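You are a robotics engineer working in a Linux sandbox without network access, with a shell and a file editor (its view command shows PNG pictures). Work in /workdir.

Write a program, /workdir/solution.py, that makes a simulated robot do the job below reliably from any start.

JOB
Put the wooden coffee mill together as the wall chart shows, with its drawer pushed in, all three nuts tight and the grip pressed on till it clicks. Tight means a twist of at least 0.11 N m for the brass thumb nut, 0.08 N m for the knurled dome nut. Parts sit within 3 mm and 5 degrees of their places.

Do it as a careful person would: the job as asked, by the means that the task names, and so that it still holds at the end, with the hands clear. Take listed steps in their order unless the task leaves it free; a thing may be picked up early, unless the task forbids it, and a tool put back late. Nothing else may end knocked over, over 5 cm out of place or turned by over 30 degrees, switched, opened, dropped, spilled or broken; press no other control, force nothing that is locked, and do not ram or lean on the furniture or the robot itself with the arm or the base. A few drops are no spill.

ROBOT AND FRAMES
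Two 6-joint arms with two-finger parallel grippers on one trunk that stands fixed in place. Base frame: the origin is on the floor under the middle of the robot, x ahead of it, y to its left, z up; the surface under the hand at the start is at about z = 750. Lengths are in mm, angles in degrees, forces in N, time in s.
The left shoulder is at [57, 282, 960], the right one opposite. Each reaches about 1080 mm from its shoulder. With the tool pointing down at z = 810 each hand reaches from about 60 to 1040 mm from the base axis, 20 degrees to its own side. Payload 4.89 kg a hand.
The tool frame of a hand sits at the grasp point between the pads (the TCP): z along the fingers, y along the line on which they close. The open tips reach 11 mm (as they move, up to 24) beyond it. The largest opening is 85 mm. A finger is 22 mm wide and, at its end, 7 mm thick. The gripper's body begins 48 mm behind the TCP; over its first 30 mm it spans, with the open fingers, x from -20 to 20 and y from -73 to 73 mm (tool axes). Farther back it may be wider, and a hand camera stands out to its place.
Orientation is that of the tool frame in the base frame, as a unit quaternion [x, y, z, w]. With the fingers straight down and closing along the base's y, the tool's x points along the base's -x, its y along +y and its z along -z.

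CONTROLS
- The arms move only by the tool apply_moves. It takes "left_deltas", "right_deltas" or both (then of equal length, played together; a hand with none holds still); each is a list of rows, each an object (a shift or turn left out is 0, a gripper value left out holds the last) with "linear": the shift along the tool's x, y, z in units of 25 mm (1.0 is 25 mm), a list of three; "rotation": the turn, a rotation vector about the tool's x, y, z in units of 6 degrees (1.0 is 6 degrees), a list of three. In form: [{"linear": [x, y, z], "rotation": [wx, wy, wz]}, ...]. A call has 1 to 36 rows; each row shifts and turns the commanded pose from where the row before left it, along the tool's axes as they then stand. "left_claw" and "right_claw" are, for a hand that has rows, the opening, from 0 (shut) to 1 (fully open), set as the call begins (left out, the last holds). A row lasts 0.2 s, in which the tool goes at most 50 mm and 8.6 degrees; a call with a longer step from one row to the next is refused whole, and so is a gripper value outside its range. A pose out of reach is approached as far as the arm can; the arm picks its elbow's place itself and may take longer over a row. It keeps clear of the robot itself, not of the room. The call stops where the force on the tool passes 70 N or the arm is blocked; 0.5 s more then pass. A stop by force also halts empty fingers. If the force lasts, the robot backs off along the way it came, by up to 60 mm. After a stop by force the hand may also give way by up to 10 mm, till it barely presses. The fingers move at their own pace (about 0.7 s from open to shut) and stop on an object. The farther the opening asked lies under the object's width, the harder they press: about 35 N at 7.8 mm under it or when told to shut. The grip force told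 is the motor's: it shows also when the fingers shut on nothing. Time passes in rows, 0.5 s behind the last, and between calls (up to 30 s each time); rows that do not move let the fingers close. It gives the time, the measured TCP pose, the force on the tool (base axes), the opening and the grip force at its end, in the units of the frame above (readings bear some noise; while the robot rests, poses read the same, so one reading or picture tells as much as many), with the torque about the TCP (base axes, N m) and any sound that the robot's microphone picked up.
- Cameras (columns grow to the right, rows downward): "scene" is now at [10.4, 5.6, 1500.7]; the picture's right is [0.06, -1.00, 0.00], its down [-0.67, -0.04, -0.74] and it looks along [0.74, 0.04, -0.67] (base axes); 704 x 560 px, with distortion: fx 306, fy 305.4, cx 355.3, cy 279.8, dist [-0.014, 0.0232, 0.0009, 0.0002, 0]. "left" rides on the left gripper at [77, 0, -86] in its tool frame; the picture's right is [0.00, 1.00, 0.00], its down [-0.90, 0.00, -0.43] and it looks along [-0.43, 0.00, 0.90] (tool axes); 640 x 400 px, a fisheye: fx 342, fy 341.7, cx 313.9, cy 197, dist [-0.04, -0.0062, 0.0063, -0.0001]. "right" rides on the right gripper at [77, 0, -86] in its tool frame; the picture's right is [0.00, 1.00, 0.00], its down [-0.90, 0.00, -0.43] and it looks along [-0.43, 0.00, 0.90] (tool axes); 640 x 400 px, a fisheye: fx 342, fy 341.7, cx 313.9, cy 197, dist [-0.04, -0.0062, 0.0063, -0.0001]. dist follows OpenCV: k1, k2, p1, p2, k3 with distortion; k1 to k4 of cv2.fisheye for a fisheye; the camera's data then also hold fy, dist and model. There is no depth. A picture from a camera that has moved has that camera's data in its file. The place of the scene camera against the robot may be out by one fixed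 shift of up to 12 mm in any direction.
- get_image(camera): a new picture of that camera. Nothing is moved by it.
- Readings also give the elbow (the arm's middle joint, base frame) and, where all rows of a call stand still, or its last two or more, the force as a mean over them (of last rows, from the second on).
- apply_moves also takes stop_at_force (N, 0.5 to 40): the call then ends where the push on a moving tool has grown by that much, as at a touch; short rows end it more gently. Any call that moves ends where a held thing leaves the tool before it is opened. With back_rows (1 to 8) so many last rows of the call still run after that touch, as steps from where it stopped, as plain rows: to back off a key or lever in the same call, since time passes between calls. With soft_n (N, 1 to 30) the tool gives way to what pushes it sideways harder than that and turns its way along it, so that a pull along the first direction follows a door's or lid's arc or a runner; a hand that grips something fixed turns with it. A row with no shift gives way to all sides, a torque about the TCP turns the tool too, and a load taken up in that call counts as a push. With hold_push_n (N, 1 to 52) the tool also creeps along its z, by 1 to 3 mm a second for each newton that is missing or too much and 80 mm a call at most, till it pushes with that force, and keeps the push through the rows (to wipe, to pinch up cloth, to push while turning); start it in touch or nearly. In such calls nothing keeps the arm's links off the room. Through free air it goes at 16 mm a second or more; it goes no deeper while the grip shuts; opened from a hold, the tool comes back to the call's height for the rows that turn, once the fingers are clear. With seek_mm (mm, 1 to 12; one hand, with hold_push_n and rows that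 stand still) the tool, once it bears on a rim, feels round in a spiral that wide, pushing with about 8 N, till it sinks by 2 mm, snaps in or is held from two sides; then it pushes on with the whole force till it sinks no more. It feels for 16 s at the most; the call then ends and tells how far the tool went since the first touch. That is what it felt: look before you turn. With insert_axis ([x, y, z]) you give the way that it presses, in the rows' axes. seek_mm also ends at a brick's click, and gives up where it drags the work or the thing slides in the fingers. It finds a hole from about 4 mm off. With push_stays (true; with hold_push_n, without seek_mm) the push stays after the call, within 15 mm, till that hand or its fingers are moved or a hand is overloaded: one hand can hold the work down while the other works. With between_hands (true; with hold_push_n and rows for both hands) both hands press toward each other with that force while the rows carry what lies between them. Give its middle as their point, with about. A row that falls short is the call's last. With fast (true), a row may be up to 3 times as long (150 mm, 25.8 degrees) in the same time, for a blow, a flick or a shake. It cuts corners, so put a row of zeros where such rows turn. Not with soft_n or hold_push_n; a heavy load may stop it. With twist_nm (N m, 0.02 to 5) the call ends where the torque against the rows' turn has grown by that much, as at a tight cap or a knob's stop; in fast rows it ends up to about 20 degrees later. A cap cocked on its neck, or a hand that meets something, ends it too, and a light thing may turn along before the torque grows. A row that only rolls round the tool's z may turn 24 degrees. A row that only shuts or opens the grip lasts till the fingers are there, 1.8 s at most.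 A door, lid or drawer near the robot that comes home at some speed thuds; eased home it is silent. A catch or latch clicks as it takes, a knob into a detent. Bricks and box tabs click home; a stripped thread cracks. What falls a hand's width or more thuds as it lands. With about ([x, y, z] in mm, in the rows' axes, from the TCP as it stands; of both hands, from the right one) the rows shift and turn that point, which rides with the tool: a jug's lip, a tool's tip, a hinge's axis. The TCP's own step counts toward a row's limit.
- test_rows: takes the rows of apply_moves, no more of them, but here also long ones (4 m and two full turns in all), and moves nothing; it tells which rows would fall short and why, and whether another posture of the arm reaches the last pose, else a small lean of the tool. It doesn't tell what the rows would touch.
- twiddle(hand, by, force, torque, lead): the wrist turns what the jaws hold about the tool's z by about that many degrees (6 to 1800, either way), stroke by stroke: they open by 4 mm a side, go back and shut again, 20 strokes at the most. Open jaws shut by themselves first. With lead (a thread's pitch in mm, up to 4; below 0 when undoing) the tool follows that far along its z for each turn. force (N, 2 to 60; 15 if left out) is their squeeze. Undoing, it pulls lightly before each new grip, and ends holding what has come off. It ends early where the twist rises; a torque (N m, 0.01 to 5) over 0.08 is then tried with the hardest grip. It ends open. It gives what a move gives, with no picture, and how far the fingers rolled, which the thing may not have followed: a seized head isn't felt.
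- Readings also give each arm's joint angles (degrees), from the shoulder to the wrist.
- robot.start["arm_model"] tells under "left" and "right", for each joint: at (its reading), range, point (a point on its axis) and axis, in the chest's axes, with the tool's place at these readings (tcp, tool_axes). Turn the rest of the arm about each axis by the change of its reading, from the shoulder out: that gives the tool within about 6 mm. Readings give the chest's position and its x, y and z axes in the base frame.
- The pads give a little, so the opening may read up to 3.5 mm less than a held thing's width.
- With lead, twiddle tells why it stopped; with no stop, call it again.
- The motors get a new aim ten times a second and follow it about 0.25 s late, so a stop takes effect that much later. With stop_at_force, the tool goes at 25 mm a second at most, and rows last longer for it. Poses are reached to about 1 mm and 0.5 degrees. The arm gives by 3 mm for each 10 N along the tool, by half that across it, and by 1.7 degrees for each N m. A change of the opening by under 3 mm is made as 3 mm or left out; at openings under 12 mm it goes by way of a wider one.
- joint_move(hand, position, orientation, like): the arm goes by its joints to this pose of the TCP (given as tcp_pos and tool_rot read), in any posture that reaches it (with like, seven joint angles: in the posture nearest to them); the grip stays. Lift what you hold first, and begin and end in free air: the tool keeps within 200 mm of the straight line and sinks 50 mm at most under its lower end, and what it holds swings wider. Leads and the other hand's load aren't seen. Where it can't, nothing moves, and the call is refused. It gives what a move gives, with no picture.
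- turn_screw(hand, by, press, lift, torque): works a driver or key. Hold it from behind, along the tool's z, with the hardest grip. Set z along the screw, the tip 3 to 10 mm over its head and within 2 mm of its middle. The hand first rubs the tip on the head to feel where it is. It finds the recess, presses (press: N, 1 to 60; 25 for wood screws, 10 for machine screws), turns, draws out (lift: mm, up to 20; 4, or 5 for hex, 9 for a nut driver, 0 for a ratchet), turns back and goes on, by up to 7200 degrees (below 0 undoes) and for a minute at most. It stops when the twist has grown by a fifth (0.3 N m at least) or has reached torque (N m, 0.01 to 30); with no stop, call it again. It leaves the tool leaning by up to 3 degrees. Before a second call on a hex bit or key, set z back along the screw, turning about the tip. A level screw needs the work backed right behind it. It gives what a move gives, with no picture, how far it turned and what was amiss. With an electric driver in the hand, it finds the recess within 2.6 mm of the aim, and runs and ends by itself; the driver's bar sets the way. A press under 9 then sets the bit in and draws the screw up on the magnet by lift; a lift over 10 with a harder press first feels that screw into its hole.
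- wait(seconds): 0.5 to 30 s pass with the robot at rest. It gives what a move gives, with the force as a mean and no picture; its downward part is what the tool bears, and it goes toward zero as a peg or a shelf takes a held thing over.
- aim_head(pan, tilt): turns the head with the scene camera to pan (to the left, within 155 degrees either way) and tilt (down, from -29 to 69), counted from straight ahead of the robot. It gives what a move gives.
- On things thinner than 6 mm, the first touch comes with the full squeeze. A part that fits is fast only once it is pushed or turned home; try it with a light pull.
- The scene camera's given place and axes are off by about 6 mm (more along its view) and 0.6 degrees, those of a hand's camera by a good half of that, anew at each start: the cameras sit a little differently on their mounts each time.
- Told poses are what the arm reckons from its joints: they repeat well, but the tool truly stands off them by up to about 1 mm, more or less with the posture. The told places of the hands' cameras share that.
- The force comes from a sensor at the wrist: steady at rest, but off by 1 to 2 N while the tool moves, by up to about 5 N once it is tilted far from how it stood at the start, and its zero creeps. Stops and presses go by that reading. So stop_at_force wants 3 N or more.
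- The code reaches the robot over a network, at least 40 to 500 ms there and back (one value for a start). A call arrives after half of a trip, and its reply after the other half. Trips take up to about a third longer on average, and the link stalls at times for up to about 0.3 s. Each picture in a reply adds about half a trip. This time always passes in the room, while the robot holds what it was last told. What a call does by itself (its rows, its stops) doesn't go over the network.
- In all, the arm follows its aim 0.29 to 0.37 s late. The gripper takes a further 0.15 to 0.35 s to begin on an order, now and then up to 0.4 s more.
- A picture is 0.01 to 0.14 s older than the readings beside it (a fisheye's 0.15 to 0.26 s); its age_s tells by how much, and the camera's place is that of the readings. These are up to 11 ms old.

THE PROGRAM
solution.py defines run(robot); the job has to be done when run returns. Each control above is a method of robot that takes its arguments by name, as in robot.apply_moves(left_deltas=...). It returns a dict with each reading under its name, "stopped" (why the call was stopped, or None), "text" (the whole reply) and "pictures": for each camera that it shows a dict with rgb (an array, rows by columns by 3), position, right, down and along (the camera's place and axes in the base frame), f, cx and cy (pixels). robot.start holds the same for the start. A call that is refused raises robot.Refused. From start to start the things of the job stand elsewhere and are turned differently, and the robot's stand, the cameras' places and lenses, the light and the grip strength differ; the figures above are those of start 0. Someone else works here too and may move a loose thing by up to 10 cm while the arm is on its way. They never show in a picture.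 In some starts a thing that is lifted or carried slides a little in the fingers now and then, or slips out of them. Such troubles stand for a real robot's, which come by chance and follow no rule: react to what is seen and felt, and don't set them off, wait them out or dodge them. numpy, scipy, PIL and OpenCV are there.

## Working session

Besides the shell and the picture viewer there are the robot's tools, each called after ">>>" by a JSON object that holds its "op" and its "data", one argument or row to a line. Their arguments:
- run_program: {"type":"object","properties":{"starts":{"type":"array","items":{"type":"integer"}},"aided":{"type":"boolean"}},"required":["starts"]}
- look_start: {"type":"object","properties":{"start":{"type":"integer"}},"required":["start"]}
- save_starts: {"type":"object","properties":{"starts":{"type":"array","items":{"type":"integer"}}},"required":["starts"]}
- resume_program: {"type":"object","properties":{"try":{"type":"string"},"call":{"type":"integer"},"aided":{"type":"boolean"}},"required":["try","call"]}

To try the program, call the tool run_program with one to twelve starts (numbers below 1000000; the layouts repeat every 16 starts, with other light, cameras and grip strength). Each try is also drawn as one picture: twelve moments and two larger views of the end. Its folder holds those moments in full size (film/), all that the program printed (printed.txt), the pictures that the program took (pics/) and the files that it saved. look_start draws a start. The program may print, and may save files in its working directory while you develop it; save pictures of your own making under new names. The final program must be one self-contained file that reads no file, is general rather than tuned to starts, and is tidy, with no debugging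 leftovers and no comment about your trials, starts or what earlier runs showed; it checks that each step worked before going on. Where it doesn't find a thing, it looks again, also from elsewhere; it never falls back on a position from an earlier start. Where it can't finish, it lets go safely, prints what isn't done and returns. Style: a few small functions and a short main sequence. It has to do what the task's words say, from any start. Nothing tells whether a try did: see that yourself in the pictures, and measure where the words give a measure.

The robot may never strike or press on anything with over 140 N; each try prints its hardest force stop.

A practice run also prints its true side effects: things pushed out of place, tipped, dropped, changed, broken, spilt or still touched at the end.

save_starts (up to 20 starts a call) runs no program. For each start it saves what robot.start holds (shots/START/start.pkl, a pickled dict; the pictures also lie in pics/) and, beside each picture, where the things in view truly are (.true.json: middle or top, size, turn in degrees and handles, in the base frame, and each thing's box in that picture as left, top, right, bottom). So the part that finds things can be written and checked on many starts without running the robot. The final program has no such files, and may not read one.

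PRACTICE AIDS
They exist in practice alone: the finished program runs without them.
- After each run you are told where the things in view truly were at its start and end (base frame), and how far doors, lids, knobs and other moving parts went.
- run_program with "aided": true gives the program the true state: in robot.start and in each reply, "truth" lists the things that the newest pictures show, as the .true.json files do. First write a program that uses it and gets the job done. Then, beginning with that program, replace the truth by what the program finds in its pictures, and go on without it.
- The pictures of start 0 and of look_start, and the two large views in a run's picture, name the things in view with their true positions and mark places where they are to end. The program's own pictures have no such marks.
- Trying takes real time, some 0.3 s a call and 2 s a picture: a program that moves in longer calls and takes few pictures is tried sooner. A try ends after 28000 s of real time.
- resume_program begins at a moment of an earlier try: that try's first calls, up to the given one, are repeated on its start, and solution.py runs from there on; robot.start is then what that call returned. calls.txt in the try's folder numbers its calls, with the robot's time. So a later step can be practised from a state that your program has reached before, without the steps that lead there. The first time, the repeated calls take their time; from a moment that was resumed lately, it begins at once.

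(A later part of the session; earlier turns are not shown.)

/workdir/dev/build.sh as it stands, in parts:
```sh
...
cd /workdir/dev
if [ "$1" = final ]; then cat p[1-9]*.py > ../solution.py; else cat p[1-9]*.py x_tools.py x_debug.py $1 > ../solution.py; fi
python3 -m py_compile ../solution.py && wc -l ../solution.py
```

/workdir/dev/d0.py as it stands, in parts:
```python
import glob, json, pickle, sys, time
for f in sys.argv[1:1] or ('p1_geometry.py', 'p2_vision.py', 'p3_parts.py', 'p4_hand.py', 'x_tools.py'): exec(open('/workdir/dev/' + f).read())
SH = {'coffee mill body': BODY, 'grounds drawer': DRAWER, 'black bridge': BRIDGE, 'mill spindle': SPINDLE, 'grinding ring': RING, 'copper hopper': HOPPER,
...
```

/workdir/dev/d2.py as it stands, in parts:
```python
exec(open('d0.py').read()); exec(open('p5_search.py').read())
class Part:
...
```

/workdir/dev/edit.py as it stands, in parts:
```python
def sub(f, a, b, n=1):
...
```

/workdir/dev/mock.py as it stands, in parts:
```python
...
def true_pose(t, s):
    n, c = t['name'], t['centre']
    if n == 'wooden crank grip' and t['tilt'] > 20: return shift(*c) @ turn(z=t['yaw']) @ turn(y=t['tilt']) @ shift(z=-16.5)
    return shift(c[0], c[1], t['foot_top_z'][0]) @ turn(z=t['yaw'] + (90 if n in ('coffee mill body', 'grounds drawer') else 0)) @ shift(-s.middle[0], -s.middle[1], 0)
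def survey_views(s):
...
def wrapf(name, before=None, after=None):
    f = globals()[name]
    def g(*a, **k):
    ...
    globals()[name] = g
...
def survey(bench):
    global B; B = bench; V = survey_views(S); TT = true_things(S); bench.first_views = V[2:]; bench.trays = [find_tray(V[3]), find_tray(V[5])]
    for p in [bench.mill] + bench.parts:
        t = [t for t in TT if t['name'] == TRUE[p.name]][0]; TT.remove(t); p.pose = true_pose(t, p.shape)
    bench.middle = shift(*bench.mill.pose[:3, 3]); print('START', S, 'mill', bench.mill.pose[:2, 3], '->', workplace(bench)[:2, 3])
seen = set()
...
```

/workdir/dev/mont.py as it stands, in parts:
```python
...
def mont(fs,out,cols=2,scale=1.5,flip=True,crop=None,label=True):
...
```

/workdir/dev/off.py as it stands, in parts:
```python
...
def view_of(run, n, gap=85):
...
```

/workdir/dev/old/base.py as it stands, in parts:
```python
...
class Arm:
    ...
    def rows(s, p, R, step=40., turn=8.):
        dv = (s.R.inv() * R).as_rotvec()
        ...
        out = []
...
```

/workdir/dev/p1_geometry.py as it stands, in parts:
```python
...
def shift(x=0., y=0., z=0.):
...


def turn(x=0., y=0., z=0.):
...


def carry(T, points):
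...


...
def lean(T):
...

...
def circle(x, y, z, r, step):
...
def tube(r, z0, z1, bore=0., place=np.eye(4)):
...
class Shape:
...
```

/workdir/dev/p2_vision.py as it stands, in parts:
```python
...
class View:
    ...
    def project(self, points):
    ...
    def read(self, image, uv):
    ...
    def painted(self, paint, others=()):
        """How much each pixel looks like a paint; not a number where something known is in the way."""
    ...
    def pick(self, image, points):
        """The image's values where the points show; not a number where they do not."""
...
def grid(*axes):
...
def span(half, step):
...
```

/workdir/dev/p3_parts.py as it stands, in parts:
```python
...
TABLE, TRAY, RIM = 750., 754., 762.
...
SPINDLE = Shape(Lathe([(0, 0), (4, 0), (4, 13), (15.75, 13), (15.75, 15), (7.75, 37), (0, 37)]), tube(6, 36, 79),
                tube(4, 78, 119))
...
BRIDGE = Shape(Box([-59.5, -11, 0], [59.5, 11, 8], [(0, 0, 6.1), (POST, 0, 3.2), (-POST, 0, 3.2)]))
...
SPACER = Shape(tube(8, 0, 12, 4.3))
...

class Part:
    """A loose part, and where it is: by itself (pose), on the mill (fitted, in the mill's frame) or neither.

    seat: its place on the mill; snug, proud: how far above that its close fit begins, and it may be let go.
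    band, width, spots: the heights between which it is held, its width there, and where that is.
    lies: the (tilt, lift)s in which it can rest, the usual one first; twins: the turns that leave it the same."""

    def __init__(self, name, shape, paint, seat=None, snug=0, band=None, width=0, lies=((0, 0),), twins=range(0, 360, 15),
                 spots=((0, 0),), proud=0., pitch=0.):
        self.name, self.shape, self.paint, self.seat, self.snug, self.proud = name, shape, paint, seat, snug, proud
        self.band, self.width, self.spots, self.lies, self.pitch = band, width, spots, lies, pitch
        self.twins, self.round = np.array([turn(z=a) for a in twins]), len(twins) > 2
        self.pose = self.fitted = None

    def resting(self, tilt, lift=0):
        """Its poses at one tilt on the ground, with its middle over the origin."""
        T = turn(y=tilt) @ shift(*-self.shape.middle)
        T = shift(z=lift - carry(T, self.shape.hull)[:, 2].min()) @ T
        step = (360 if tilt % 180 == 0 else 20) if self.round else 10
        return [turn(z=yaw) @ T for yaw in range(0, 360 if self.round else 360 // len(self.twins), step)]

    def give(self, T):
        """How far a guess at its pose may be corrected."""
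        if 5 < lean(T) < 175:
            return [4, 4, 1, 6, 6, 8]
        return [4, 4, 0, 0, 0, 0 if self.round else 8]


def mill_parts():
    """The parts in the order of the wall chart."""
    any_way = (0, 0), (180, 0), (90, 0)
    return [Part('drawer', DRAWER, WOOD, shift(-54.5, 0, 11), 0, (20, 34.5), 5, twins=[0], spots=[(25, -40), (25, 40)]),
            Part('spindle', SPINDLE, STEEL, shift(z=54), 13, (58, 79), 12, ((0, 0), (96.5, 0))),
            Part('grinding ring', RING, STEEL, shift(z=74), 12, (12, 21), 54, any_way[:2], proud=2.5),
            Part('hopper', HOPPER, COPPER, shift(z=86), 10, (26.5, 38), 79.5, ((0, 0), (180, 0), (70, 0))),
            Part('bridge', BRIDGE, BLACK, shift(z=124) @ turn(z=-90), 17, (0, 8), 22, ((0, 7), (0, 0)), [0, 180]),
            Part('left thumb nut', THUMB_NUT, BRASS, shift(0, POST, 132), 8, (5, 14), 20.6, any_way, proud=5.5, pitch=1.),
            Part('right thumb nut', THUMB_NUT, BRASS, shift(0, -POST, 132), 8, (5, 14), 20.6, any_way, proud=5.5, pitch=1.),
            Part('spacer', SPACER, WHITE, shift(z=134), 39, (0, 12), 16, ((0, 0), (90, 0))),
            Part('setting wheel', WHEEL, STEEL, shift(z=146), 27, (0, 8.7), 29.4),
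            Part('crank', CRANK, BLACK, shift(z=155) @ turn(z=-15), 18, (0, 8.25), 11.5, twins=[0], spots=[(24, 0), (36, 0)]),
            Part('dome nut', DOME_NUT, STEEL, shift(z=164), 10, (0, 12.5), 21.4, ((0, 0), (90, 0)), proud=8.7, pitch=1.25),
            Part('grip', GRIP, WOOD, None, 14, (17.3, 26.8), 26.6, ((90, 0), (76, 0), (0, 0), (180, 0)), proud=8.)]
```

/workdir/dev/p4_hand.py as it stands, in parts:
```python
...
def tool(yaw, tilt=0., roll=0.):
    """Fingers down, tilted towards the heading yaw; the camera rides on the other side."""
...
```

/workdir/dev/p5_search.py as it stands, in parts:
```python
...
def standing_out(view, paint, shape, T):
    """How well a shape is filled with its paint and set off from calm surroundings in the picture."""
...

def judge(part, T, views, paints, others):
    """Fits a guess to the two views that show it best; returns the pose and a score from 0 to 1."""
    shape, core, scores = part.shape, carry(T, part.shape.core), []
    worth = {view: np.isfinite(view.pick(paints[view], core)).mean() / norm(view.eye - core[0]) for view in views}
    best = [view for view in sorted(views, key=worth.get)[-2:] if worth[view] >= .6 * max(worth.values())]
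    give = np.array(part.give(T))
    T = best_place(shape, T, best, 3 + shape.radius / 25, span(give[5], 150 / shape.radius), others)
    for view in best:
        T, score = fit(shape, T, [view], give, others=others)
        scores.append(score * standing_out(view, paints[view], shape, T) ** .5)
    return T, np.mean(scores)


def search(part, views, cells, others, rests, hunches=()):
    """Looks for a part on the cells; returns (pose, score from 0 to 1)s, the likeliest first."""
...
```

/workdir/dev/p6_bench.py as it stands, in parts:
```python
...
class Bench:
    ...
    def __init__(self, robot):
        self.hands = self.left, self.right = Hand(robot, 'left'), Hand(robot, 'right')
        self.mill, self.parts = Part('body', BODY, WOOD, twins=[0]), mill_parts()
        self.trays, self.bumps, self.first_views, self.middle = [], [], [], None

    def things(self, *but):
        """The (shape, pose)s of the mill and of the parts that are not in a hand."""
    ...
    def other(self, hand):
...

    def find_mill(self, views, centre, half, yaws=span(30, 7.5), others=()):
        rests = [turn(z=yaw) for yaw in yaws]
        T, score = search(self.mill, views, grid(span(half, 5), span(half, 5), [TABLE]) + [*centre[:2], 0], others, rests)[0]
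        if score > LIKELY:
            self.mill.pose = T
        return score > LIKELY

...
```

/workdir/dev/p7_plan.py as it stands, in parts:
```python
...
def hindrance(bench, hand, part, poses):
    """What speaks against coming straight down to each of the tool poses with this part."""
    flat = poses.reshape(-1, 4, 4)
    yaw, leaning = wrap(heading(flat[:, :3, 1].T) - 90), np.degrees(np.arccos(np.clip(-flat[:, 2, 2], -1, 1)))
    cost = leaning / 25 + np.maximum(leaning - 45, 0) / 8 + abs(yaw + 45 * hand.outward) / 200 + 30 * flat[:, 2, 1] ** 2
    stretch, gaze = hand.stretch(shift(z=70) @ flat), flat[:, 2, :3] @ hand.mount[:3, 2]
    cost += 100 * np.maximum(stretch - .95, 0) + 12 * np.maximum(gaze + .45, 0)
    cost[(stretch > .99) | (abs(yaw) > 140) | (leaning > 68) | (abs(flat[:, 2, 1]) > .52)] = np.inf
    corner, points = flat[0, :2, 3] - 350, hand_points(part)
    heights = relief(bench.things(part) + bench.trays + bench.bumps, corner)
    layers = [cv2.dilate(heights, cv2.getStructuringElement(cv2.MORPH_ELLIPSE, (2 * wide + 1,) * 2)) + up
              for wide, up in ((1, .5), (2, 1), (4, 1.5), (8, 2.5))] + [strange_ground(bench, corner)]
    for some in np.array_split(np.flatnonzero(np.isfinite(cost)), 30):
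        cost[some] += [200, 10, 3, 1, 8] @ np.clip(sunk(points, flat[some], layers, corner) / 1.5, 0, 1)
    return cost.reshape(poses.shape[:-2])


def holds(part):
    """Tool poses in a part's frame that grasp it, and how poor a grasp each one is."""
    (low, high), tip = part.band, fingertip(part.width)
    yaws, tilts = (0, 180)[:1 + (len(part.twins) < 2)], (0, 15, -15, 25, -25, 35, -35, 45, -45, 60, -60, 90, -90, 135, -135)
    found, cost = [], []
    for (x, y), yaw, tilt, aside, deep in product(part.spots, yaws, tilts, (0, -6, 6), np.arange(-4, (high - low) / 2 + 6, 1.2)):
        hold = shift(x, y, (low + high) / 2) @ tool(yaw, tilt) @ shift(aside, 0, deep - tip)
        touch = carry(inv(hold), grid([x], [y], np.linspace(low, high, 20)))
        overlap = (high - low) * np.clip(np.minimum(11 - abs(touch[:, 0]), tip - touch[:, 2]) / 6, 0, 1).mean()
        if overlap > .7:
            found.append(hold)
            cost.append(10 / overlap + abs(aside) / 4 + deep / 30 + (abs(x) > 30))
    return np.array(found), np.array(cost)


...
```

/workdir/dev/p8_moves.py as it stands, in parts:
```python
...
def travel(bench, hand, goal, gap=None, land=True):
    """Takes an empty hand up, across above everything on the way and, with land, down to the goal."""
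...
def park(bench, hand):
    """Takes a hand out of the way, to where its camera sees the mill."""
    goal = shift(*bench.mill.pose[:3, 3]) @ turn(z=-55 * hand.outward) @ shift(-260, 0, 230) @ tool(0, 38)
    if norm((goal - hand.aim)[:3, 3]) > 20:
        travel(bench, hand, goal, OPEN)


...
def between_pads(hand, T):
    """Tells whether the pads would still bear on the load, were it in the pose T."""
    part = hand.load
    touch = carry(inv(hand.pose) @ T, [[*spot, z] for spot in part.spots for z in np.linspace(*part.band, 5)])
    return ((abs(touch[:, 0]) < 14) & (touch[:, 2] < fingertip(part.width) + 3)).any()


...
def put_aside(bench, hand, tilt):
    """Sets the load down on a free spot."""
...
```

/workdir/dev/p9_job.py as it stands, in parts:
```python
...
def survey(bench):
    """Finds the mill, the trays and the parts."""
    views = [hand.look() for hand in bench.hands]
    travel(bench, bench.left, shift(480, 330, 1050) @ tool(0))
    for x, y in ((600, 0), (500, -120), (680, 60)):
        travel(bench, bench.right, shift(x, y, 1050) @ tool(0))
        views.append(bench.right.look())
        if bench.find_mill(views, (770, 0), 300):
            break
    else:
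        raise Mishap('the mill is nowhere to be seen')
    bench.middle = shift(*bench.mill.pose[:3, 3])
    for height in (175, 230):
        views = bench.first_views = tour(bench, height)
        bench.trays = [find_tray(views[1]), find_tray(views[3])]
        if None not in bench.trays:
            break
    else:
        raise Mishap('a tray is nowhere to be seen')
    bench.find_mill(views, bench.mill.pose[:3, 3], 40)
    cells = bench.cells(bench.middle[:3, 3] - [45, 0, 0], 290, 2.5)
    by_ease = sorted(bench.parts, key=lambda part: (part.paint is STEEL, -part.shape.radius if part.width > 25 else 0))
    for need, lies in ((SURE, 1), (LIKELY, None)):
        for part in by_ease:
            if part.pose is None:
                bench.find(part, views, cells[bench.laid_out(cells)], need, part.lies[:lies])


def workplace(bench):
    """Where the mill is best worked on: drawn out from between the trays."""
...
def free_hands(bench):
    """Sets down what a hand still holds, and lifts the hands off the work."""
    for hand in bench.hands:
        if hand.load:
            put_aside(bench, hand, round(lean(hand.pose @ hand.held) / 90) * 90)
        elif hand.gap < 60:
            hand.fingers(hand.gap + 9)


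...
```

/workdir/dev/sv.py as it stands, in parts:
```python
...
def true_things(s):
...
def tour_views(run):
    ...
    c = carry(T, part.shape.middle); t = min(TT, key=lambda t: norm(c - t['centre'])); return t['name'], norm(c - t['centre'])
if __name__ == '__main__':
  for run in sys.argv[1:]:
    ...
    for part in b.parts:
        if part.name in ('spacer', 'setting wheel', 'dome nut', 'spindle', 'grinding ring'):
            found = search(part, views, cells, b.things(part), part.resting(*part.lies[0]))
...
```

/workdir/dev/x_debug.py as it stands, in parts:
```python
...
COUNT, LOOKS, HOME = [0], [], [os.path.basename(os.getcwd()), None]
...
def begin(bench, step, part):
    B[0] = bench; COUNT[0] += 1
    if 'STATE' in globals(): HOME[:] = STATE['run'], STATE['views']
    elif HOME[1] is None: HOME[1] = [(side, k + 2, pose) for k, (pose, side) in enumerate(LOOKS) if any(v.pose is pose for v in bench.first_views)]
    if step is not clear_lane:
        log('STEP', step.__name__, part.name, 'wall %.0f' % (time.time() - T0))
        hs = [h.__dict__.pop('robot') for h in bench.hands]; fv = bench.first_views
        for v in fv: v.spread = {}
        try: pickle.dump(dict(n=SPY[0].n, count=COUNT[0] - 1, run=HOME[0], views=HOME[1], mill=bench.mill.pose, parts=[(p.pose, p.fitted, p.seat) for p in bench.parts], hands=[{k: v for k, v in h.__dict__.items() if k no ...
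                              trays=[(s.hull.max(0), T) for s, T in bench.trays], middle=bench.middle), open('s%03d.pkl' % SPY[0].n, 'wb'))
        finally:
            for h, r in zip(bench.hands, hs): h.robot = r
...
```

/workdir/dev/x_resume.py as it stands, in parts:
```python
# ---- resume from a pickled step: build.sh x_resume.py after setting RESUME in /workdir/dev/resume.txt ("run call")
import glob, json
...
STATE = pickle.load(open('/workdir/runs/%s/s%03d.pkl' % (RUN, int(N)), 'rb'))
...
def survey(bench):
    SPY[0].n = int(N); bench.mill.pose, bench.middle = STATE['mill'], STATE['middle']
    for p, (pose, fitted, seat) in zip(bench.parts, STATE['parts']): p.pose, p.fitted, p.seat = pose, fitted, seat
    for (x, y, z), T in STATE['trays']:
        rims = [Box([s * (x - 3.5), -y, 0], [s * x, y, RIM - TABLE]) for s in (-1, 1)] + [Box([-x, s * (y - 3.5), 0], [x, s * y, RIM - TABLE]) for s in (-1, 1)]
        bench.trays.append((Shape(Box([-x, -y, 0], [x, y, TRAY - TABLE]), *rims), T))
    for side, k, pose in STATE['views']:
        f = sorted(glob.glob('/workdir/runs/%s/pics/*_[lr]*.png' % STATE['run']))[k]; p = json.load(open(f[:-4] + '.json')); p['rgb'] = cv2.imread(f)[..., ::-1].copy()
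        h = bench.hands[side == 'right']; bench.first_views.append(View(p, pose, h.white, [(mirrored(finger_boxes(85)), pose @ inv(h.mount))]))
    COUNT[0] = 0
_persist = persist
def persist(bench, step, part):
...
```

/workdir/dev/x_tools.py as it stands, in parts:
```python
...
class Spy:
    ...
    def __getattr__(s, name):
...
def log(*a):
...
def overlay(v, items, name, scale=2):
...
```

```bash
cd /workdir/dev; R=$(cd ../runs; for r in 01[789]_* 02[3-7]_*; do [ -f $r/pics/000_left.png ] && [ $(ls $r/pics/*.png | wc -l) -gt 8 ] && echo $r; done); echo $R | wc -w; echo $R > runs.txt
sed -i "s/if part.name in ('spacer', 'setting wheel', 'dome nut', 'spindle', 'grinding ring')/if part.name in ('spacer', 'dome nut')/" sv.py
time (echo $R | tr ' ' '\n' | OMP_NUM_THREADS=1 xargs -P2 -n1 python3 sv.py > /tmp/sv.txt 2>/tmp/sv.err); grep -c Traceback /tmp/sv.err; grep spacer\ \  /tmp/sv.txt | cut -c1-140; grep "dome nut  " /tmp/sv.txt | cut -c1-140
```

```text
38
0
019_start35 spacer         {'white spacer': 0.62, 'knurled dome nut': 0.47, 'setting wheel': 0.28, 'x35': 0.23}
019_start32 spacer         {'white spacer': 0.58, 'knurled dome nut': 0.45, 'setting wheel': 0.28, 'x34': 0.26}
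019_start44 spacer         {'white spacer': 0.54, 'knurled dome nut': 0.52, 'x30': 0.28, 'setting wheel': 0.28}
019_start40 spacer         {'white spacer': 0.58, 'x20': 0.1, 'x28': 0.08, 'setting wheel': 0.05}
023_start64 spacer         {'white spacer': 0.53, 'x29': 0.16, 'x61': 0.12, 'x38': 0.1}
023_start65 spacer         {'white spacer': 0.66, 'setting wheel': 0.29, 'x31': 0.25, 'x27': 0.25}
023_start70 spacer         {'white spacer': 0.67, 'setting wheel': 0.33, 'x27': 0.23, 'knurled dome nut': 0.13}
023_start71 spacer         {'white spacer': 0.5, 'setting wheel': 0.27, 'x31': 0.22, 'knurled dome nut': 0.18}
023_start73 spacer         {'white spacer': 0.65, 'knurled dome nut': 0.45, 'setting wheel': 0.26, 'x33': 0.2}
023_start74 spacer         {'white spacer': 0.7, 'knurled dome nut': 0.51, 'x28': 0.33, 'setting wheel': 0.3}
023_start75 spacer         {'white spacer': 0.6, 'knurled dome nut': 0.48, 'x29': 0.29, 'setting wheel': 0.26}
023_start79 spacer         {'white spacer': 0.54, 'knurled dome nut': 0.11}
025_start82 spacer         {'white spacer': 0.6, 'knurled dome nut': 0.46, 'x29': 0.28, 'setting wheel': 0.27}
025_start83 spacer         {'white spacer': 0.61, 'knurled dome nut': 0.46, 'setting wheel': 0.3, 'x42': 0.18}
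025_start84 spacer         {'white spacer': 0.56, 'knurled dome nut': 0.42, 'setting wheel': 0.29, 'x26': 0.22}
025_start88 spacer         {'white spacer': 0.53, 'x46': 0.08, 'setting wheel': 0.08, 'x16': 0.05}
025_start91 spacer         {'white spacer': 0.61, 'knurled dome nut': 0.49, 'setting wheel': 0.27, 'x29': 0.22}
025_start92 spacer         {'white spacer': 0.41, 'x29': 0.18, 'x37': 0.13, 'setting wheel': 0.1}
025_start93 spacer         {'white spacer': 0.56, 'setting wheel': 0.25, 'x45': 0.2, 'knurled dome nut': 0.09}
025_start94 spacer         {'white spacer': 0.57, 'knurled dome nut': 0.39, 'setting wheel': 0.3, 'x14': 0.1}
026_start101 spacer         {'white spacer': 0.5, 'knurled dome nut': 0.4, 'setting wheel': 0.28, 'x35': 0.21}
026_start102 spacer         {'white spacer': 0.66, 'setting wheel': 0.31, 'knurled dome nut': 0.11, 'x31': 0.08}
026_start103 spacer         {'white spacer': 0.51, 'setting wheel': 0.23, 'x30': 0.2, 'x47': 0.15}
026_start105 spacer         {'white spacer': 0.57, 'x31': 0.19, 'x44': 0.15, 'knurled dome nut': 0.12}
026_start107 spacer         {'white spacer': 0.56, 'knurled dome nut': 0.35, 'x31': 0.21, 'x48': 0.19}
026_start82 spacer         {'white spacer': 0.59, 'knurled dome nut': 0.45, 'setting wheel': 0.3, 'x28': 0.26}
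026_start96 spacer         {'white spacer': 0.58, 'x47': 0.19, 'x32': 0.18, 'x29': 0.16}
026_start97 spacer         {'white spacer': 0.56, 'setting wheel': 0.29, 'x30': 0.27, 'x20': 0.21}
027_start108 spacer         {'white spacer': 0.51, 'setting wheel': 0.32, 'x28': 0.21, 'x18': 0.14}
027_start109 spacer         {'white spacer': 0.58, 'setting wheel': 0.31, 'x31': 0.23, 'x36': 0.22}
027_start110 spacer         {'white spacer': 0.67, 'x30': 0.28, 'setting wheel': 0.27, 'x43': 0.27}
027_start111 spacer         {'white spacer': 0.6, 'knurled dome nut': 0.43, 'setting wheel': 0.28, 'x19': 0.23}
027_start112 spacer         {'white spacer': 0.5, 'setting wheel': 0.21, 'x33': 0.19, 'x28': 0.17}
027_start113 spacer         {'white spacer': 0.57, 'setting wheel': 0.28, 'knurled dome nut': 0.24, 'x30': 0.21}
027_start114 spacer         {'white spacer': 0.5, 'knurled dome nut': 0.48, 'x32': 0.28, 'setting wheel': 0.27}
027_start115 spacer         {'white spacer': 0.58, 'knurled dome nut': 0.39, 'setting wheel': 0.24, 'x30': 0.18}
027_start123 spacer         {'white spacer': 0.5, 'knurled dome nut': 0.23, 'x50': 0.17, 'x31': 0.17}
027_start116 spacer         {'white spacer': 0.55, 'x29': 0.18, 'x96': 0.12, 'x93': 0.11}
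019_start35 dome nut       {'knurled dome nut': 0.53, 'setting wheel': 0.42, 'white spacer': 0.35, 'x20': 0.34}
019_start32 dome nut       {'knurled dome nut': 0.52, 'setting wheel': 0.36, 'x25': 0.35, 'white spacer': 0.33}
019_start44 dome nut       {'knurled dome nut': 0.5, 'setting wheel': 0.41, 'white spacer': 0.41, 'x22': 0.36}
019_start40 dome nut       {'knurled dome nut': 0.48, 'x30': 0.29, 'x18': 0.28, 'white spacer': 0.27}
023_start64 dome nut       {'knurled dome nut': 0.49, 'x21': 0.34, 'x22': 0.34, 'white spacer': 0.3}
023_start65 dome nut       {'knurled dome nut': 0.54, 'setting wheel': 0.44, 'x32': 0.3, 'x20': 0.3}
023_start70 dome nut       {'knurled dome nut': 0.54, 'white spacer': 0.43, 'setting wheel': 0.42, 'x22': 0.37}
023_start71 dome nut       {'knurled dome nut': 0.45, 'x22': 0.37, 'white spacer': 0.37, 'x19': 0.36}
023_start73 dome nut       {'knurled dome nut': 0.59, 'setting wheel': 0.37, 'x21': 0.35, 'white spacer': 0.3}
023_start74 dome nut       {'knurled dome nut': 0.6, 'setting wheel': 0.38, 'x30': 0.37, 'white spacer': 0.36}
023_start75 dome nut       {'knurled dome nut': 0.52, 'x20': 0.34, 'setting wheel': 0.34, 'white spacer': 0.32}
023_start79 dome nut       {'knurled dome nut': 0.45, 'white spacer': 0.37, 'setting wheel': 0.36, 'x44': 0.29}
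025_start82 dome nut       {'knurled dome nut': 0.51, 'setting wheel': 0.44, 'x23': 0.38, 'white spacer': 0.35}
025_start83 dome nut       {'knurled dome nut': 0.58, 'setting wheel': 0.37, 'x29': 0.34, 'x37': 0.34}
025_start84 dome nut       {'knurled dome nut': 0.42, 'setting wheel': 0.39, 'x17': 0.33, 'x32': 0.32}
025_start88 dome nut       {'knurled dome nut': 0.55, 'x16': 0.37, 'x31': 0.33, 'x20': 0.32}
025_start91 dome nut       {'knurled dome nut': 0.53, 'x17': 0.36, 'setting wheel': 0.35, 'x22': 0.33}
025_start92 dome nut       {'knurled dome nut': 0.49, 'white spacer': 0.37, 'setting wheel': 0.35, 'x36': 0.33}
025_start93 dome nut       {'white spacer': 0.41, 'knurled dome nut': 0.39, 'setting wheel': 0.36, 'x21': 0.31}
025_start94 dome nut       {'setting wheel': 0.39, 'x21': 0.35, 'white spacer': 0.35, 'x27': 0.31}
026_start101 dome nut       {'knurled dome nut': 0.58, 'x19': 0.4, 'setting wheel': 0.36, 'x34': 0.35}
026_start102 dome nut       {'knurled dome nut': 0.5, 'setting wheel': 0.39, 'white spacer': 0.37, 'x26': 0.36}
026_start103 dome nut       {'x18': 0.37, 'white spacer': 0.33, 'setting wheel': 0.32, 'grinding ring': 0.29}
026_start105 dome nut       {'knurled dome nut': 0.44, 'x19': 0.34, 'setting wheel': 0.34, 'x18': 0.34}
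026_start107 dome nut       {'knurled dome nut': 0.56, 'x28': 0.37, 'x27': 0.34, 'x21': 0.32}
026_start82 dome nut       {'knurled dome nut': 0.53, 'setting wheel': 0.4, 'x23': 0.35, 'white spacer': 0.29}
026_start96 dome nut       {'knurled dome nut': 0.54, 'white spacer': 0.37, 'x22': 0.36, 'setting wheel': 0.32}
026_start97 dome nut       {'knurled dome nut': 0.54, 'setting wheel': 0.45, 'x23': 0.38, 'x20': 0.33}
027_start108 dome nut       {'knurled dome nut': 0.58, 'white spacer': 0.42, 'x19': 0.4, 'setting wheel': 0.38}
027_start109 dome nut       {'knurled dome nut': 0.57, 'x21': 0.39, 'setting wheel': 0.38, 'white spacer': 0.37}
027_start110 dome nut       {'knurled dome nut': 0.57, 'setting wheel': 0.39, 'x21': 0.37, 'white spacer': 0.35}
027_start111 dome nut       {'knurled dome nut': 0.54, 'setting wheel': 0.4, 'white spacer': 0.36, 'x23': 0.32}
027_start112 dome nut       {'knurled dome nut': 0.5, 'white spacer': 0.35, 'x52': 0.34, 'x23': 0.32}
027_start113 dome nut       {'knurled dome nut': 0.45, 'white spacer': 0.44, 'setting wheel': 0.37, 'x31': 0.35}
027_start114 dome nut       {'knurled dome nut': 0.48, 'setting wheel': 0.41, 'x23': 0.39, 'x22': 0.35}
027_start115 dome nut       {'knurled dome nut': 0.49, 'setting wheel': 0.37, 'x20': 0.32, 'x19': 0.32}
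027_start123 dome nut       {'knurled dome nut': 0.58, 'x22': 0.31, 'x47': 0.29, 'setting wheel': 0.28}
027_start116 dome nut       {'knurled dome nut': 0.57, 'setting wheel': 0.34, 'x20': 0.31, 'white spacer': 0.29}
real	5m0.662s
user	9m51.081s
sys	0m5.727s
```

```bash
cd /workdir/dev; cat > sv2.py <<'E'
import sys
exec(open('/workdir/dev/sv.py').read().split("if __name__")[0])
for run in sys.argv[1:]:
    s = int(run.split('start')[1]); TT = true_things(s); views = tour_views(run); part = mill_parts()[7]; out = []
    paints = {v: v.painted(part.paint) for v in views}
    for name in ('white spacer', 'knurled dome nut'):
        t = [t for t in TT if t['name'] == name][0]; best = None
        cells = grid(span(15, 2.5), span(15, 2.5), [0]) + [*t['centre'][:2], t['foot_top_z'][0]]
        T, sc = search(part, views, cells, [], part.resting(0))[0]
        if T is None: out.append('none'); continue
        core = carry(T, part.shape.core)
        worth = {view: np.isfinite(view.pick(paints[view], core)).mean() / norm(view.eye - core[0]) for view in views}
        for v in [view for view in sorted(views, key=worth.get)[-2:] if worth[view] >= .6 * max(worth.values())]:
            T2, _ = fit(part.shape, T, [v], part.give(T))
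            mouth = np.nanmean(v.pick(v.colour[..., 1], carry(T2, circle(0, 0, 12, 1.5, 1)[:, :3]))); rim = np.nanmedian(v.pick(v.colour[..., 1], carry(T2, circle(0, 0, 12, 6.2, 2)[:, :3])))
            out.append('%.2f' % (mouth / rim))
        out.append('(%.2f) |' % sc)
    print(run, *out)
E
cat runs.txt | tr ' ' '\n' | OMP_NUM_THREADS=1 xargs -P2 -n4 python3 sv2.py 2>&1 | grep start
```

```text
023_start64 0.19 0.08 (0.53) | 1.78 (0.17) |
023_start65 0.13 (0.66) | 0.82 (0.42) |
023_start70 0.21 0.26 (0.67) | 1.25 (0.34) |
023_start71 0.18 (0.50) | 1.26 (0.40) |
019_start32 0.22 0.10 (0.58) | 1.19 (0.46) |
019_start35 0.28 0.19 (0.62) | 0.99 (0.48) |
019_start40 0.30 0.31 (0.58) | none
019_start44 0.17 0.13 (0.53) | 1.03 (0.52) |
023_start73 0.21 0.20 (0.65) | 1.34 (0.45) |
023_start74 0.26 0.23 (0.70) | 0.84 (0.51) |
023_start75 0.14 (0.60) | 0.91 0.77 (0.49) |
023_start79 0.29 0.18 (0.54) | 0.96 (0.10) |
025_start82 0.23 (0.60) | 0.89 0.76 (0.46) |
025_start83 0.22 0.27 (0.61) | 1.27 (0.47) |
025_start84 0.23 0.21 (0.56) | 1.18 (0.42) |
025_start88 0.23 0.25 (0.53) | 1.55 (0.21) |
025_start91 0.19 (0.61) | 0.97 1.03 (0.49) |
025_start92 0.24 0.18 (0.41) | 1.24 (0.25) |
025_start93 0.33 0.23 (0.57) | 1.17 (0.38) |
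025_start94 0.30 0.16 (0.58) | 1.31 (0.39) |
026_start101 0.20 (0.49) | 1.05 1.05 (0.40) |
026_start102 0.21 0.22 (0.66) | 1.25 (0.28) |
026_start103 0.15 (0.51) | 1.41 (0.34) |
026_start105 0.26 0.24 (0.57) | 0.96 (0.10) |
026_start107 0.16 (0.56) | 1.17 1.10 (0.35) |
026_start82 0.27 (0.59) | 0.82 0.84 (0.46) |
026_start96 0.20 0.08 (0.58) | 1.47 (0.28) |
026_start97 0.10 (0.57) | 1.03 (0.37) |
027_start108 0.21 0.13 (0.50) | 1.24 (0.32) |
027_start109 0.22 0.24 (0.59) | 2.04 (0.28) |
027_start110 0.33 0.24 (0.67) | 1.00 (0.43) |
027_start111 0.18 0.12 (0.60) | 1.06 1.02 (0.44) |
027_start116 0.34 0.18 (0.54) | 1.02 (0.11) |
027_start123 0.12 (0.50) | 1.03 1.02 (0.22) |
027_start112 0.27 0.12 (0.50) | 1.25 (0.30) |
027_start113 0.14 (0.57) | 2.37 (0.29) |
027_start114 0.16 (0.50) | 0.92 0.81 (0.48) |
027_start115 0.31 0.23 (0.58) | 1.22 (0.40) |
```

```bash
cd /workdir/dev; cat > /tmp/r.py <<'E'
exec(open('/workdir/dev/off.py').read())
os.chdir('/tmp')
RIBS = Shape(*[Box([x - 2.5, -13, -7], [x + 2.5, 13, 0]) for x in (-30, 30)])
SOCK = Shape(tube(6.5, 0, 12, 4.2))
v = view_of('027_start115', 191, 31); overlay(v, [(RIBS, shift(794, 187, 761))], 'r1', 3)
v = view_of('027_start111', 246, 30); overlay(v, [(RIBS, shift(844, 37, 761))], 'r2', 3)
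v = view_of('027_start114', 323, 25); overlay(v, [(SOCK, shift(827, -165, 754))], 'r3', 3)
v = view_of('027_start114', 319, 25); overlay(v, [(SOCK, shift(827, -165, 754))], 'r4', 3)
sys.path.insert(0, '/workdir/dev'); from mont import mont
ims = [cv2.imread('r%d.jpg' % k)[::-1, ::-1] for k in (1, 2, 3, 4)]
mont([ims[0][350:900, 500:1300], ims[1][450:1000, 1120:1920], ims[2][50:600, 1120:1920], ims[3][650:1200, 1120:1920]], '/tmp/a.png', cols=2, scale=1, flip=False)
E
python3 /tmp/r.py
```

```text
(no output)
```

View /tmp/a.png

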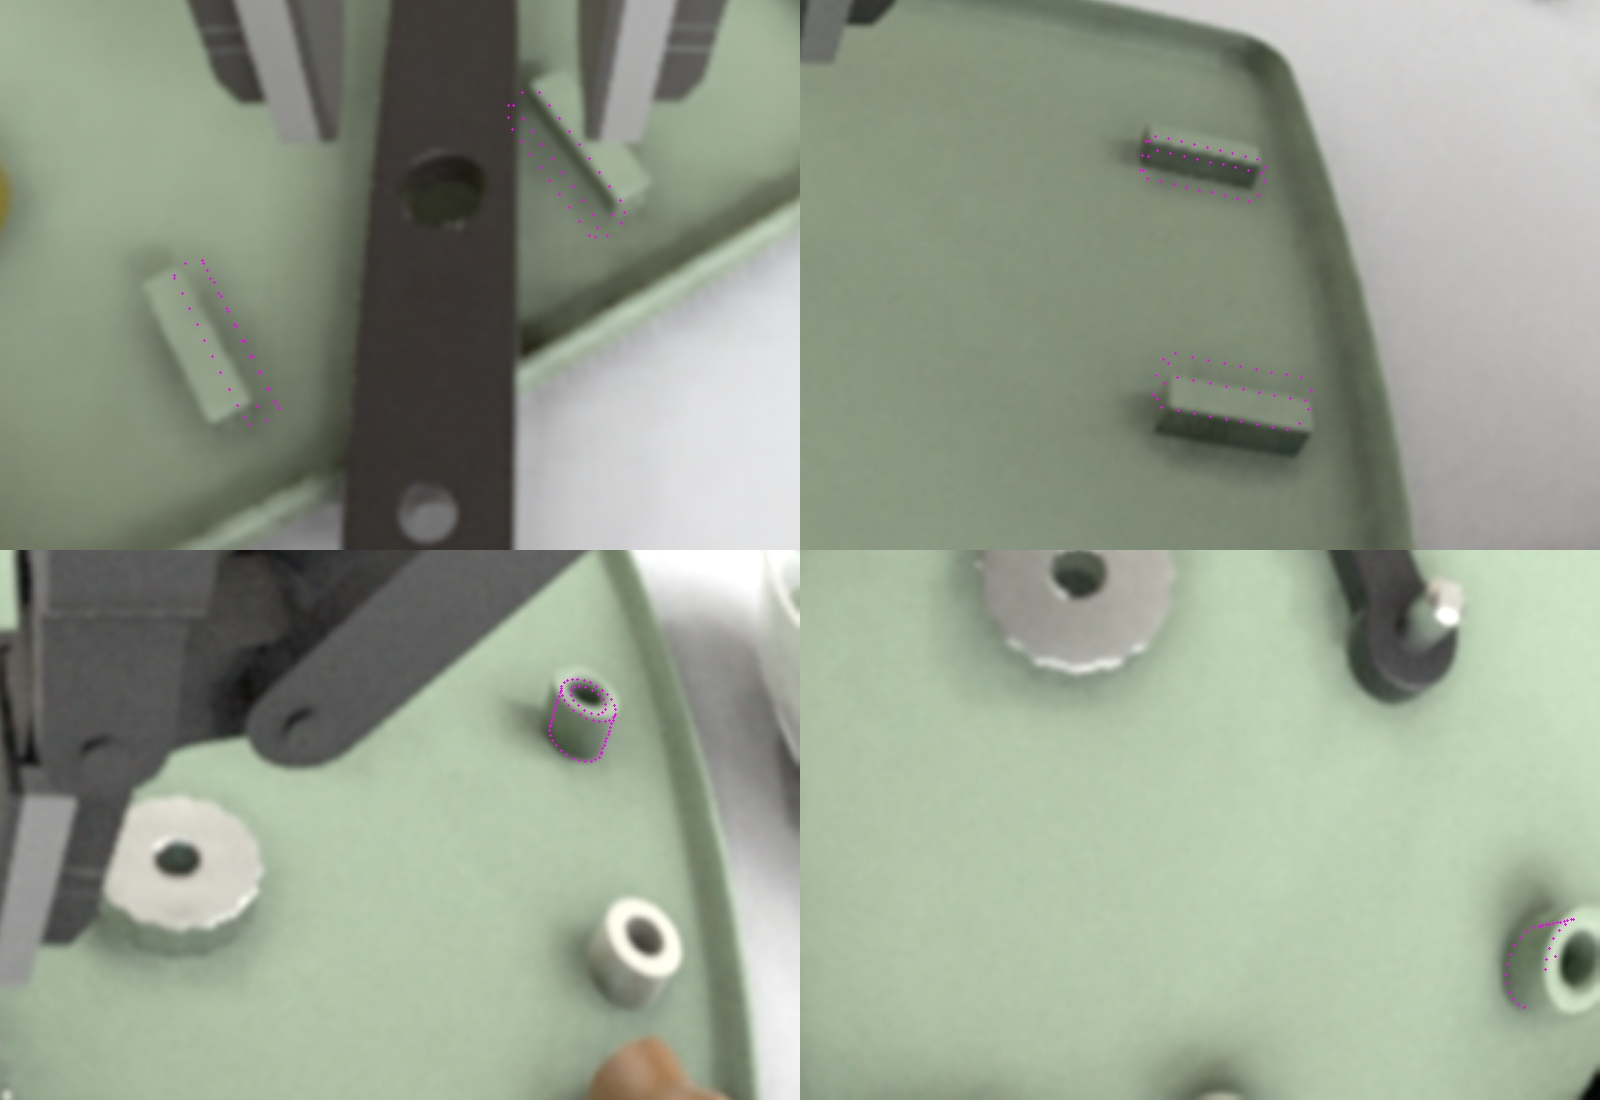

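```bash
cd /workdir/dev; python3 - <<'E'
import sys; sys.path.insert(0,'.')
from edit import sub
# stands, spots with a cost
sub('p3_parts.py', "\n\nclass Part:", "RIBS = Shape(Box([-38, -12, -7], [-32, 12, 0]), Box([32, -12, -7], [38, 12, 0]))\nSOCKET = Shape(tube(7.5, 0, 13, 4.2))\n\n\nclass Part:")
sub('p3_parts.py', "its width there, and where that is.", "its width there, and where that is (x, y, drawback).")
sub('p3_parts.py', "spots=((0, 0),)", "spots=((0, 0, 0),)")
sub('p3_parts.py', "spots=[(25, -40), (25, 40)]", "spots=[(25, -40, 0), (25, 40, 0)]")
sub('p3_parts.py', "((0, 7), (0, 0)), [0, 180]),", "((0, 7), (0, 0)), [0, 180],\n                 spots=[(0, 0, 0), (-14, 0, 4), (14, 0, 4), (-26, 0, 7), (26, 0, 7)]),")
sub('p3_parts.py', "twins=[0], spots=[(24, 0), (36, 0)]),", "twins=[0],\n                 spots=[(24, 0, 0), (36, 0, 1), (46, 0, 6)]),")
sub('p7_plan.py', "    for (x, y), yaw, tilt, aside, deep in product(part.spots, yaws, tilts, (0, -6, 6), np.arange(-4, (high - low) / 2 + 6, 1.2)):",
 "    depths = np.arange(-4, (high - low) / 2 + 6, 1.2)\n    for (x, y, drawback), yaw, tilt, aside, deep in product(part.spots, yaws, tilts, (0, -6, 6), depths):")
sub('p7_plan.py', "+ (abs(x) > 30))", "+ drawback)")
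sub('p8_moves.py', "[[*spot, z] for spot in part.spots for z in", "[[x, y, z] for x, y, _ in part.spots for z in")
sub('p6_bench.py', "self.trays, self.bumps, self.first_views, self.middle = [], [], [], None", "self.trays, self.stands, self.bumps, self.first_views, self.middle = [], [], [], [], None")
sub('p7_plan.py', "bench.things(part) + bench.trays + bench.bumps", "bench.things(part) + bench.trays + bench.stands + bench.bumps")
sub('p9_job.py', "need, part.lies[:lies])\n", "need, part.lies[:lies])\n    bench.stands = [(stand, part.pose) for stand, shape in ((SOCKET, SPINDLE), (RIBS, BRIDGE))\n                    for part in bench.parts if part.shape is shape and part.pose is not None]\n")
# bore
sub('p5_search.py', "def judge(", '''def shows_bore(view, T):
    """How clearly an upright spacer's bore shows dark in its top, which tells it from the gleam on the dome nut."""
    mouth, top = (view.read(view.colour, view.project(carry(T, circle(0, 0, 12, r, 1)[:, :3]))).mean() for r in (1.5, 6.2))
    return np.clip(1.5 - 1.2 * mouth / top, .3, 1)


def judge(''')
sub('p5_search.py', "        scores.append(score * standing_out(", "        if shape is SPACER and lean(T) < 5:\n            score *= shows_bore(view, T)\n        scores.append(score * standing_out(")
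# the other arm
sub('p6_bench.py', "    def find_mill(self,", '''    def parking(self, hand):
        """Where a hand waits out of the way, with its camera on the mill."""
        return shift(*self.mill.pose[:3, 3]) @ turn(z=-55 * hand.outward) @ shift(-260, 0, 230) @ tool(0, 38)

    def find_mill(self,''')
sub('p8_moves.py', '''    """Takes a hand out of the way, to where its camera sees the mill."""
    goal = shift(*bench.mill.pose[:3, 3]) @ turn(z=-55 * hand.outward) @ shift(-260, 0, 230) @ tool(0, 38)
    if norm((goal - hand.aim)[:3, 3]) > 20:
        travel(bench, hand, goal, OPEN)
''', '''    if norm((bench.parking(hand) - hand.aim)[:3, 3]) > 20:
        travel(bench, hand, bench.parking(hand), OPEN)
''')
sub('p7_plan.py', "    cost[(stretch > .99) |", "    room = norm((flat @ shift(z=-242) - bench.parking(bench.other(hand)) @ shift(z=-100))[:, :3, 3], axis=1)\n    cost[(stretch > .99) | (room < 210) |")
sub('p9_job.py', "        if hand.load:\n            put_aside(", "        if hand.load:\n            travel(bench, bench.other(hand), bench.other(hand).home)\n            put_aside(")
sub('x_debug.py', "middle=bench.middle)", "middle=bench.middle, stands=[T for s, T in bench.stands])")
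sub('x_resume.py', "    COUNT[0] = 0\n", "    bench.stands = list(zip((SOCKET, RIBS), STATE.get('stands', [])))\n    COUNT[0] = 0\n")
sub('mock.py', "    bench.middle = shift(*bench.mill.pose[:3, 3]); print", "    bench.stands = [(SOCKET, bench.parts[1].pose), (RIBS, bench.parts[4].pose)]\n    bench.middle = shift(*bench.mill.pose[:3, 3]); print")
E
cat > x_drop.py <<'E'
# ---- practice only: lets go of each part once while it is carried
START = int(HOME[0].split('start')[1]); RNG = np.random.default_rng(START); DROPPED, ARMED = set(), []
def arm(bench, hand, goal, land=True):
    name = hand.load.name
    if START >= 200 and name not in DROPPED and goal[2, 3] > TABLE + 60 and RNG.random() < .8: ARMED.append((hand, RNG.uniform(.05, .65)))
    if goal[2, 3] > TABLE + 60: DROPPED.add(name)
wrapf('bring', before=arm)
def dropping(s, **k):
    call = Spy.__getattr__(s, 'apply_moves')
    if not ARMED: return call(**k)
    hand, share = ARMED.pop(); key, claw = hand.side + '_deltas', hand.side + '_claw'; rows = k[key]; cut = max(1, int(share * len(rows)))
    r = call(**{key: rows[:cut]}); log('DROP', hand.load.name, 'row', cut, 'of', len(rows), np.array(r[hand.side + '_tcp_pos']))
    call(**{key: rows[cut:], claw: min(1, (hand.load.width + 6) / 85)})
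    return call(**{key: [{}], claw: 0})
Spy.apply_moves = dropping
E
./build.sh x_drop.py; cd /tmp; (python3 /workdir/dev/mock.py 0 1 2 3 4 5 6 7 > /tmp/m0.txt 2>&1 &  python3 /workdir/dev/mock.py 8 9 10 11 12 13 14 15 > /tmp/m1.txt 2>&1; wait); cat /tmp/m0.txt /tmp/m1.txt | cut -c1-150
```

```text
1527 ../solution.py
START 0 mill [790. 120.] -> [681.9 120.2]
   grinding ring    right cost 15.8 [ 893. -117.  788.] y45 t25 tips [-0.2  0.2 15.8] rel [ 109. -231.]
   grip             right cost 22.6 [ 730. -125.  787.] y118 t31 tips [-0.2  0.1 15.3] rel [ -78. -223.]
      !! stretch 1.0162164549144683 [692.  45. 987.] y-26 t-46
      !! stretch 1.0321158236851344 [692.  47. 988.] y-19 t-44
      !! stretch 1.0439373348095882 [692.  49. 990.] y-12 t-41
      !! stretch 1.0517670410078324 [692.  51. 991.] y-5 t-38
      !! stretch 1.055733743432113 [692.  53. 992.] y1 t-35
      !! stretch 1.0560178812948267 [692.  55. 994.] y8 t-33
      !! stretch 1.0528592325431965 [692.  57. 995.] y15 t-30
      !! stretch 1.0465635538210516 [692.  59. 996.] y22 t-27
      !! stretch 1.0375076148307194 [692.  61. 998.] y29 t-25
      !! stretch 1.0261413725459236 [692.  63. 999.] y35 t-22
      !! stretch 1.012985475919669 [ 692.   66. 1001.] y42 t-19
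The coffee mill is put together.
   sim 449 cpu 11
START 1 mill [840. -30.] -> [731.4 -30.6]
   aside 0 [649. 210. 804.] y-43 t-0 [-191.  240.]
   aside 90 [ 649. -270.  807.] y40 t0 [-191. -240.]
   grinding ring    right cost 15.8 [ 943. -267.  788.] y45 t25 tips [-0.2  0.2 15.8] rel [ 109. -231.]
   spacer           right cost 16.8 [ 774. -266.  780.] y0 t0 tips [1.3 5.8 1.6] rel [ -72. -236.]
The coffee mill is put together.
   sim 487 cpu 12
START 2 mill [790.  70.] -> [682.4  69.8]
   grinding ring    right cost 15.8 [ 893. -167.  788.] y45 t25 tips [-0.2  0.2 15.8] rel [ 109. -231.]
   spacer           right cost 11.7 [ 773. -163.  782.] y45 t-25 tips [-0.   0.2  6.4] rel [ -24. -240.]
   dome nut         right cost 10.4 [729. -55. 784.] y-15 t-25 tips [-0.5  0.5  7.7] rel [ -72. -122.]
   grip             right cost 9.4 [ 732. -162.  787.] y81 t-37 tips [-2.3 -0.6 15. ] rel [ -69. -258.]
The coffee mill is put together.
   sim 448 cpu 12
START 3 mill [790.  70.] -> [681.   69.6]
   aside 90 [ 604. -159.  809.] y40 t0 [-186. -229.]
   grinding ring    right cost 15.8 [ 893. -167.  788.] y45 t25 tips [-0.2  0.2 15.8] rel [ 109. -231.]
   grip             right cost 11.5 [ 618. -153.  778.] y40 t-45 tips [ 2.3  0.  19.8] rel [-200. -247.]
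The coffee mill is put together.
   sim 466 cpu 13
START 4 mill [790. -30.] -> [682.6 -29.6]
   grinding ring    right cost 15.8 [ 893. -267.  788.] y45 t25 tips [-0.2  0.2 15.8] rel [ 109. -231.]
The coffee mill is put together.
   sim 443 cpu 13
START 5 mill [790. -30.] -> [679.8 -30.7]
   grinding ring    right cost 15.8 [ 893. -267.  788.] y45 t25 tips [-0.2  0.2 15.8] rel [ 109. -231.]
The coffee mill is put together.
   sim 446 cpu 12
START 6 mill [790. -80.] -> [681.4 -75.2]
   aside 0 [ 601. -312.  804.] y43 t-0 [-189. -232.]
   grinding ring    right cost 15.8 [ 895. -309.  788.] y45 t25 tips [-0.2  0.2 15.8] rel [ 111. -223.]
   grip             right cost inf [ 724. -259.  790.] y116 t-1 tips [ 0.8 -0.  22. ] rel [ -56. -199.]
   aside 90 [ 609. -305.  811.] y40 t0 [-181. -225.]
   grip             right cost 10.8 [ 619. -296.  776.] y40 t-45 tips [ 4.  -0.  18.1] rel [-198. -239.]
The coffee mill is put together.
   sim 483 cpu 14
START 7 mill [787. -30.] -> [681.8 -29.8]
   grinding ring    right cost 15.8 [ 905. -267.  788.] y45 t25 tips [-0.2  0.2 15.8] rel [ 124. -231.]
   setting wheel    right cost 24.9 [ 722. -158.  780.] y0 t45 tips [ 3.9 -0.6  8.9] rel [ -52. -128.]
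   grip             right cost 19.2 [ 748. -215.  787.] y-61 t-31 tips [-0.2  0.1 15.3] rel [ -57. -164.]
The coffee mill is put together.
   sim 450 cpu 11
START 8 mill [854.  16.] -> [731.   19.6]
   aside 0 [649. 261. 804.] y-46 t0 [-205.  245.]
   grinding ring    right cost 15.8 [ 943. -217.  788.] y45 t25 tips [-0.2  0.2 15.8] rel [  95. -227.]
   grip             right cost 21.1 [ 779. -180.  787.] y108 t-31 tips [-0.2 -0.1 15.3] rel [ -72. -224.]
The coffee mill is put together.
   sim 466 cpu 11
START 9 mill [740. 120.] -> [621.6 119.1]
   aside 90 [ 551. -120.  807.] y40 t0 [-189. -240.]
   grinding ring    right cost 15.8 [ 843. -117.  788.] y45 t25 tips [-0.2  0.2 15.8] rel [ 109. -231.]
The coffee mill is put together.
   sim 467 cpu 12
START 10 mill [740. 120.] -> [631.  120.3]
   grinding ring    right cost 15.8 [ 843. -117.  788.] y45 t25 tips [-0.2  0.2 15.8] rel [ 109. -231.]
   grip             right cost inf [627. -90. 786.] y82 t-1 tips [ 0.8  0.  22. ] rel [-116. -232.]
   aside 90 [ 555. -108.  810.] y40 t0 [-185. -228.]
   grip             right cost 9.2 [ 570. -102.  779.] y40 t-45 tips [ 1.4 -0.  20.6] rel [-198. -246.]
The coffee mill is put together.
   sim 462 cpu 13
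START 11 mill [690.  20.] -> [575.5  16.4]
   aside 90 [ 498. -221.  807.] y40 t0 [-192. -241.]
   grinding ring    right cost 15.8 [ 793. -217.  788.] y45 t25 tips [-0.2  0.2 15.8] rel [ 109. -231.]
   spacer           right cost 10.0 [ 630. -221.  780.] y90 t0 tips [-0.   0.   1.6] rel [ -60. -241.]
The coffee mill is put together.
   sim 465 cpu 15
START 12 mill [845.  75.] -> [730.4  68.9]
   aside 90 [ 650. -171.  807.] y40 t0 [-195. -246.]
   grinding ring    right cost 15.8 [ 943. -167.  788.] y45 t25 tips [-0.2  0.2 15.8] rel [ 104. -236.]
   spacer           right cost 18.4 [ 767. -185.  787.] y90 t0 tips [ 0.  -0.   8.8] rel [ -78. -260.]
The coffee mill is put together.
   sim 466 cpu 11
START 13 mill [790.  70.] -> [680.8  70. ]
   grinding ring    right cost 15.8 [ 893. -167.  788.] y45 t25 tips [-0.2  0.2 15.8] rel [ 109. -231.]
   spacer           right cost 18.4 [715. -39. 787.] y90 t0 tips [-0.  -0.   8.8] rel [ -75. -109.]
   grip             right cost 12.4 [ 745. -119.  782.] y-29 t-31 tips [ 4.8 -0.  19.2] rel [ -72. -174.]
The coffee mill is put together.
   sim 449 cpu 12
START 14 mill [790. -37.] -> [682.  -30.9]
   grinding ring    right cost 15.8 [ 893. -267.  788.] y45 t25 tips [-0.2  0.2 15.8] rel [ 109. -224.]
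   grip             right cost 11.7 [ 747. -217.  782.] y-17 t-46 tips [ 1.4  0.  12.2] rel [ -71. -171.]
The coffee mill is put together.
   sim 448 cpu 12
START 15 mill [842. -72.] -> [721.5 -81. ]
   grinding ring    right cost 15.8 [ 943. -317.  788.] y45 t25 tips [-0.2  0.2 15.8] rel [ 107. -239.]
   grip             right cost 15.8 [ 789. -313.  786.] y41 t-46 tips [-2.7  0.7 16.4] rel [ -75. -267.]
The coffee mill is put together.
   sim 445 cpu 11
```

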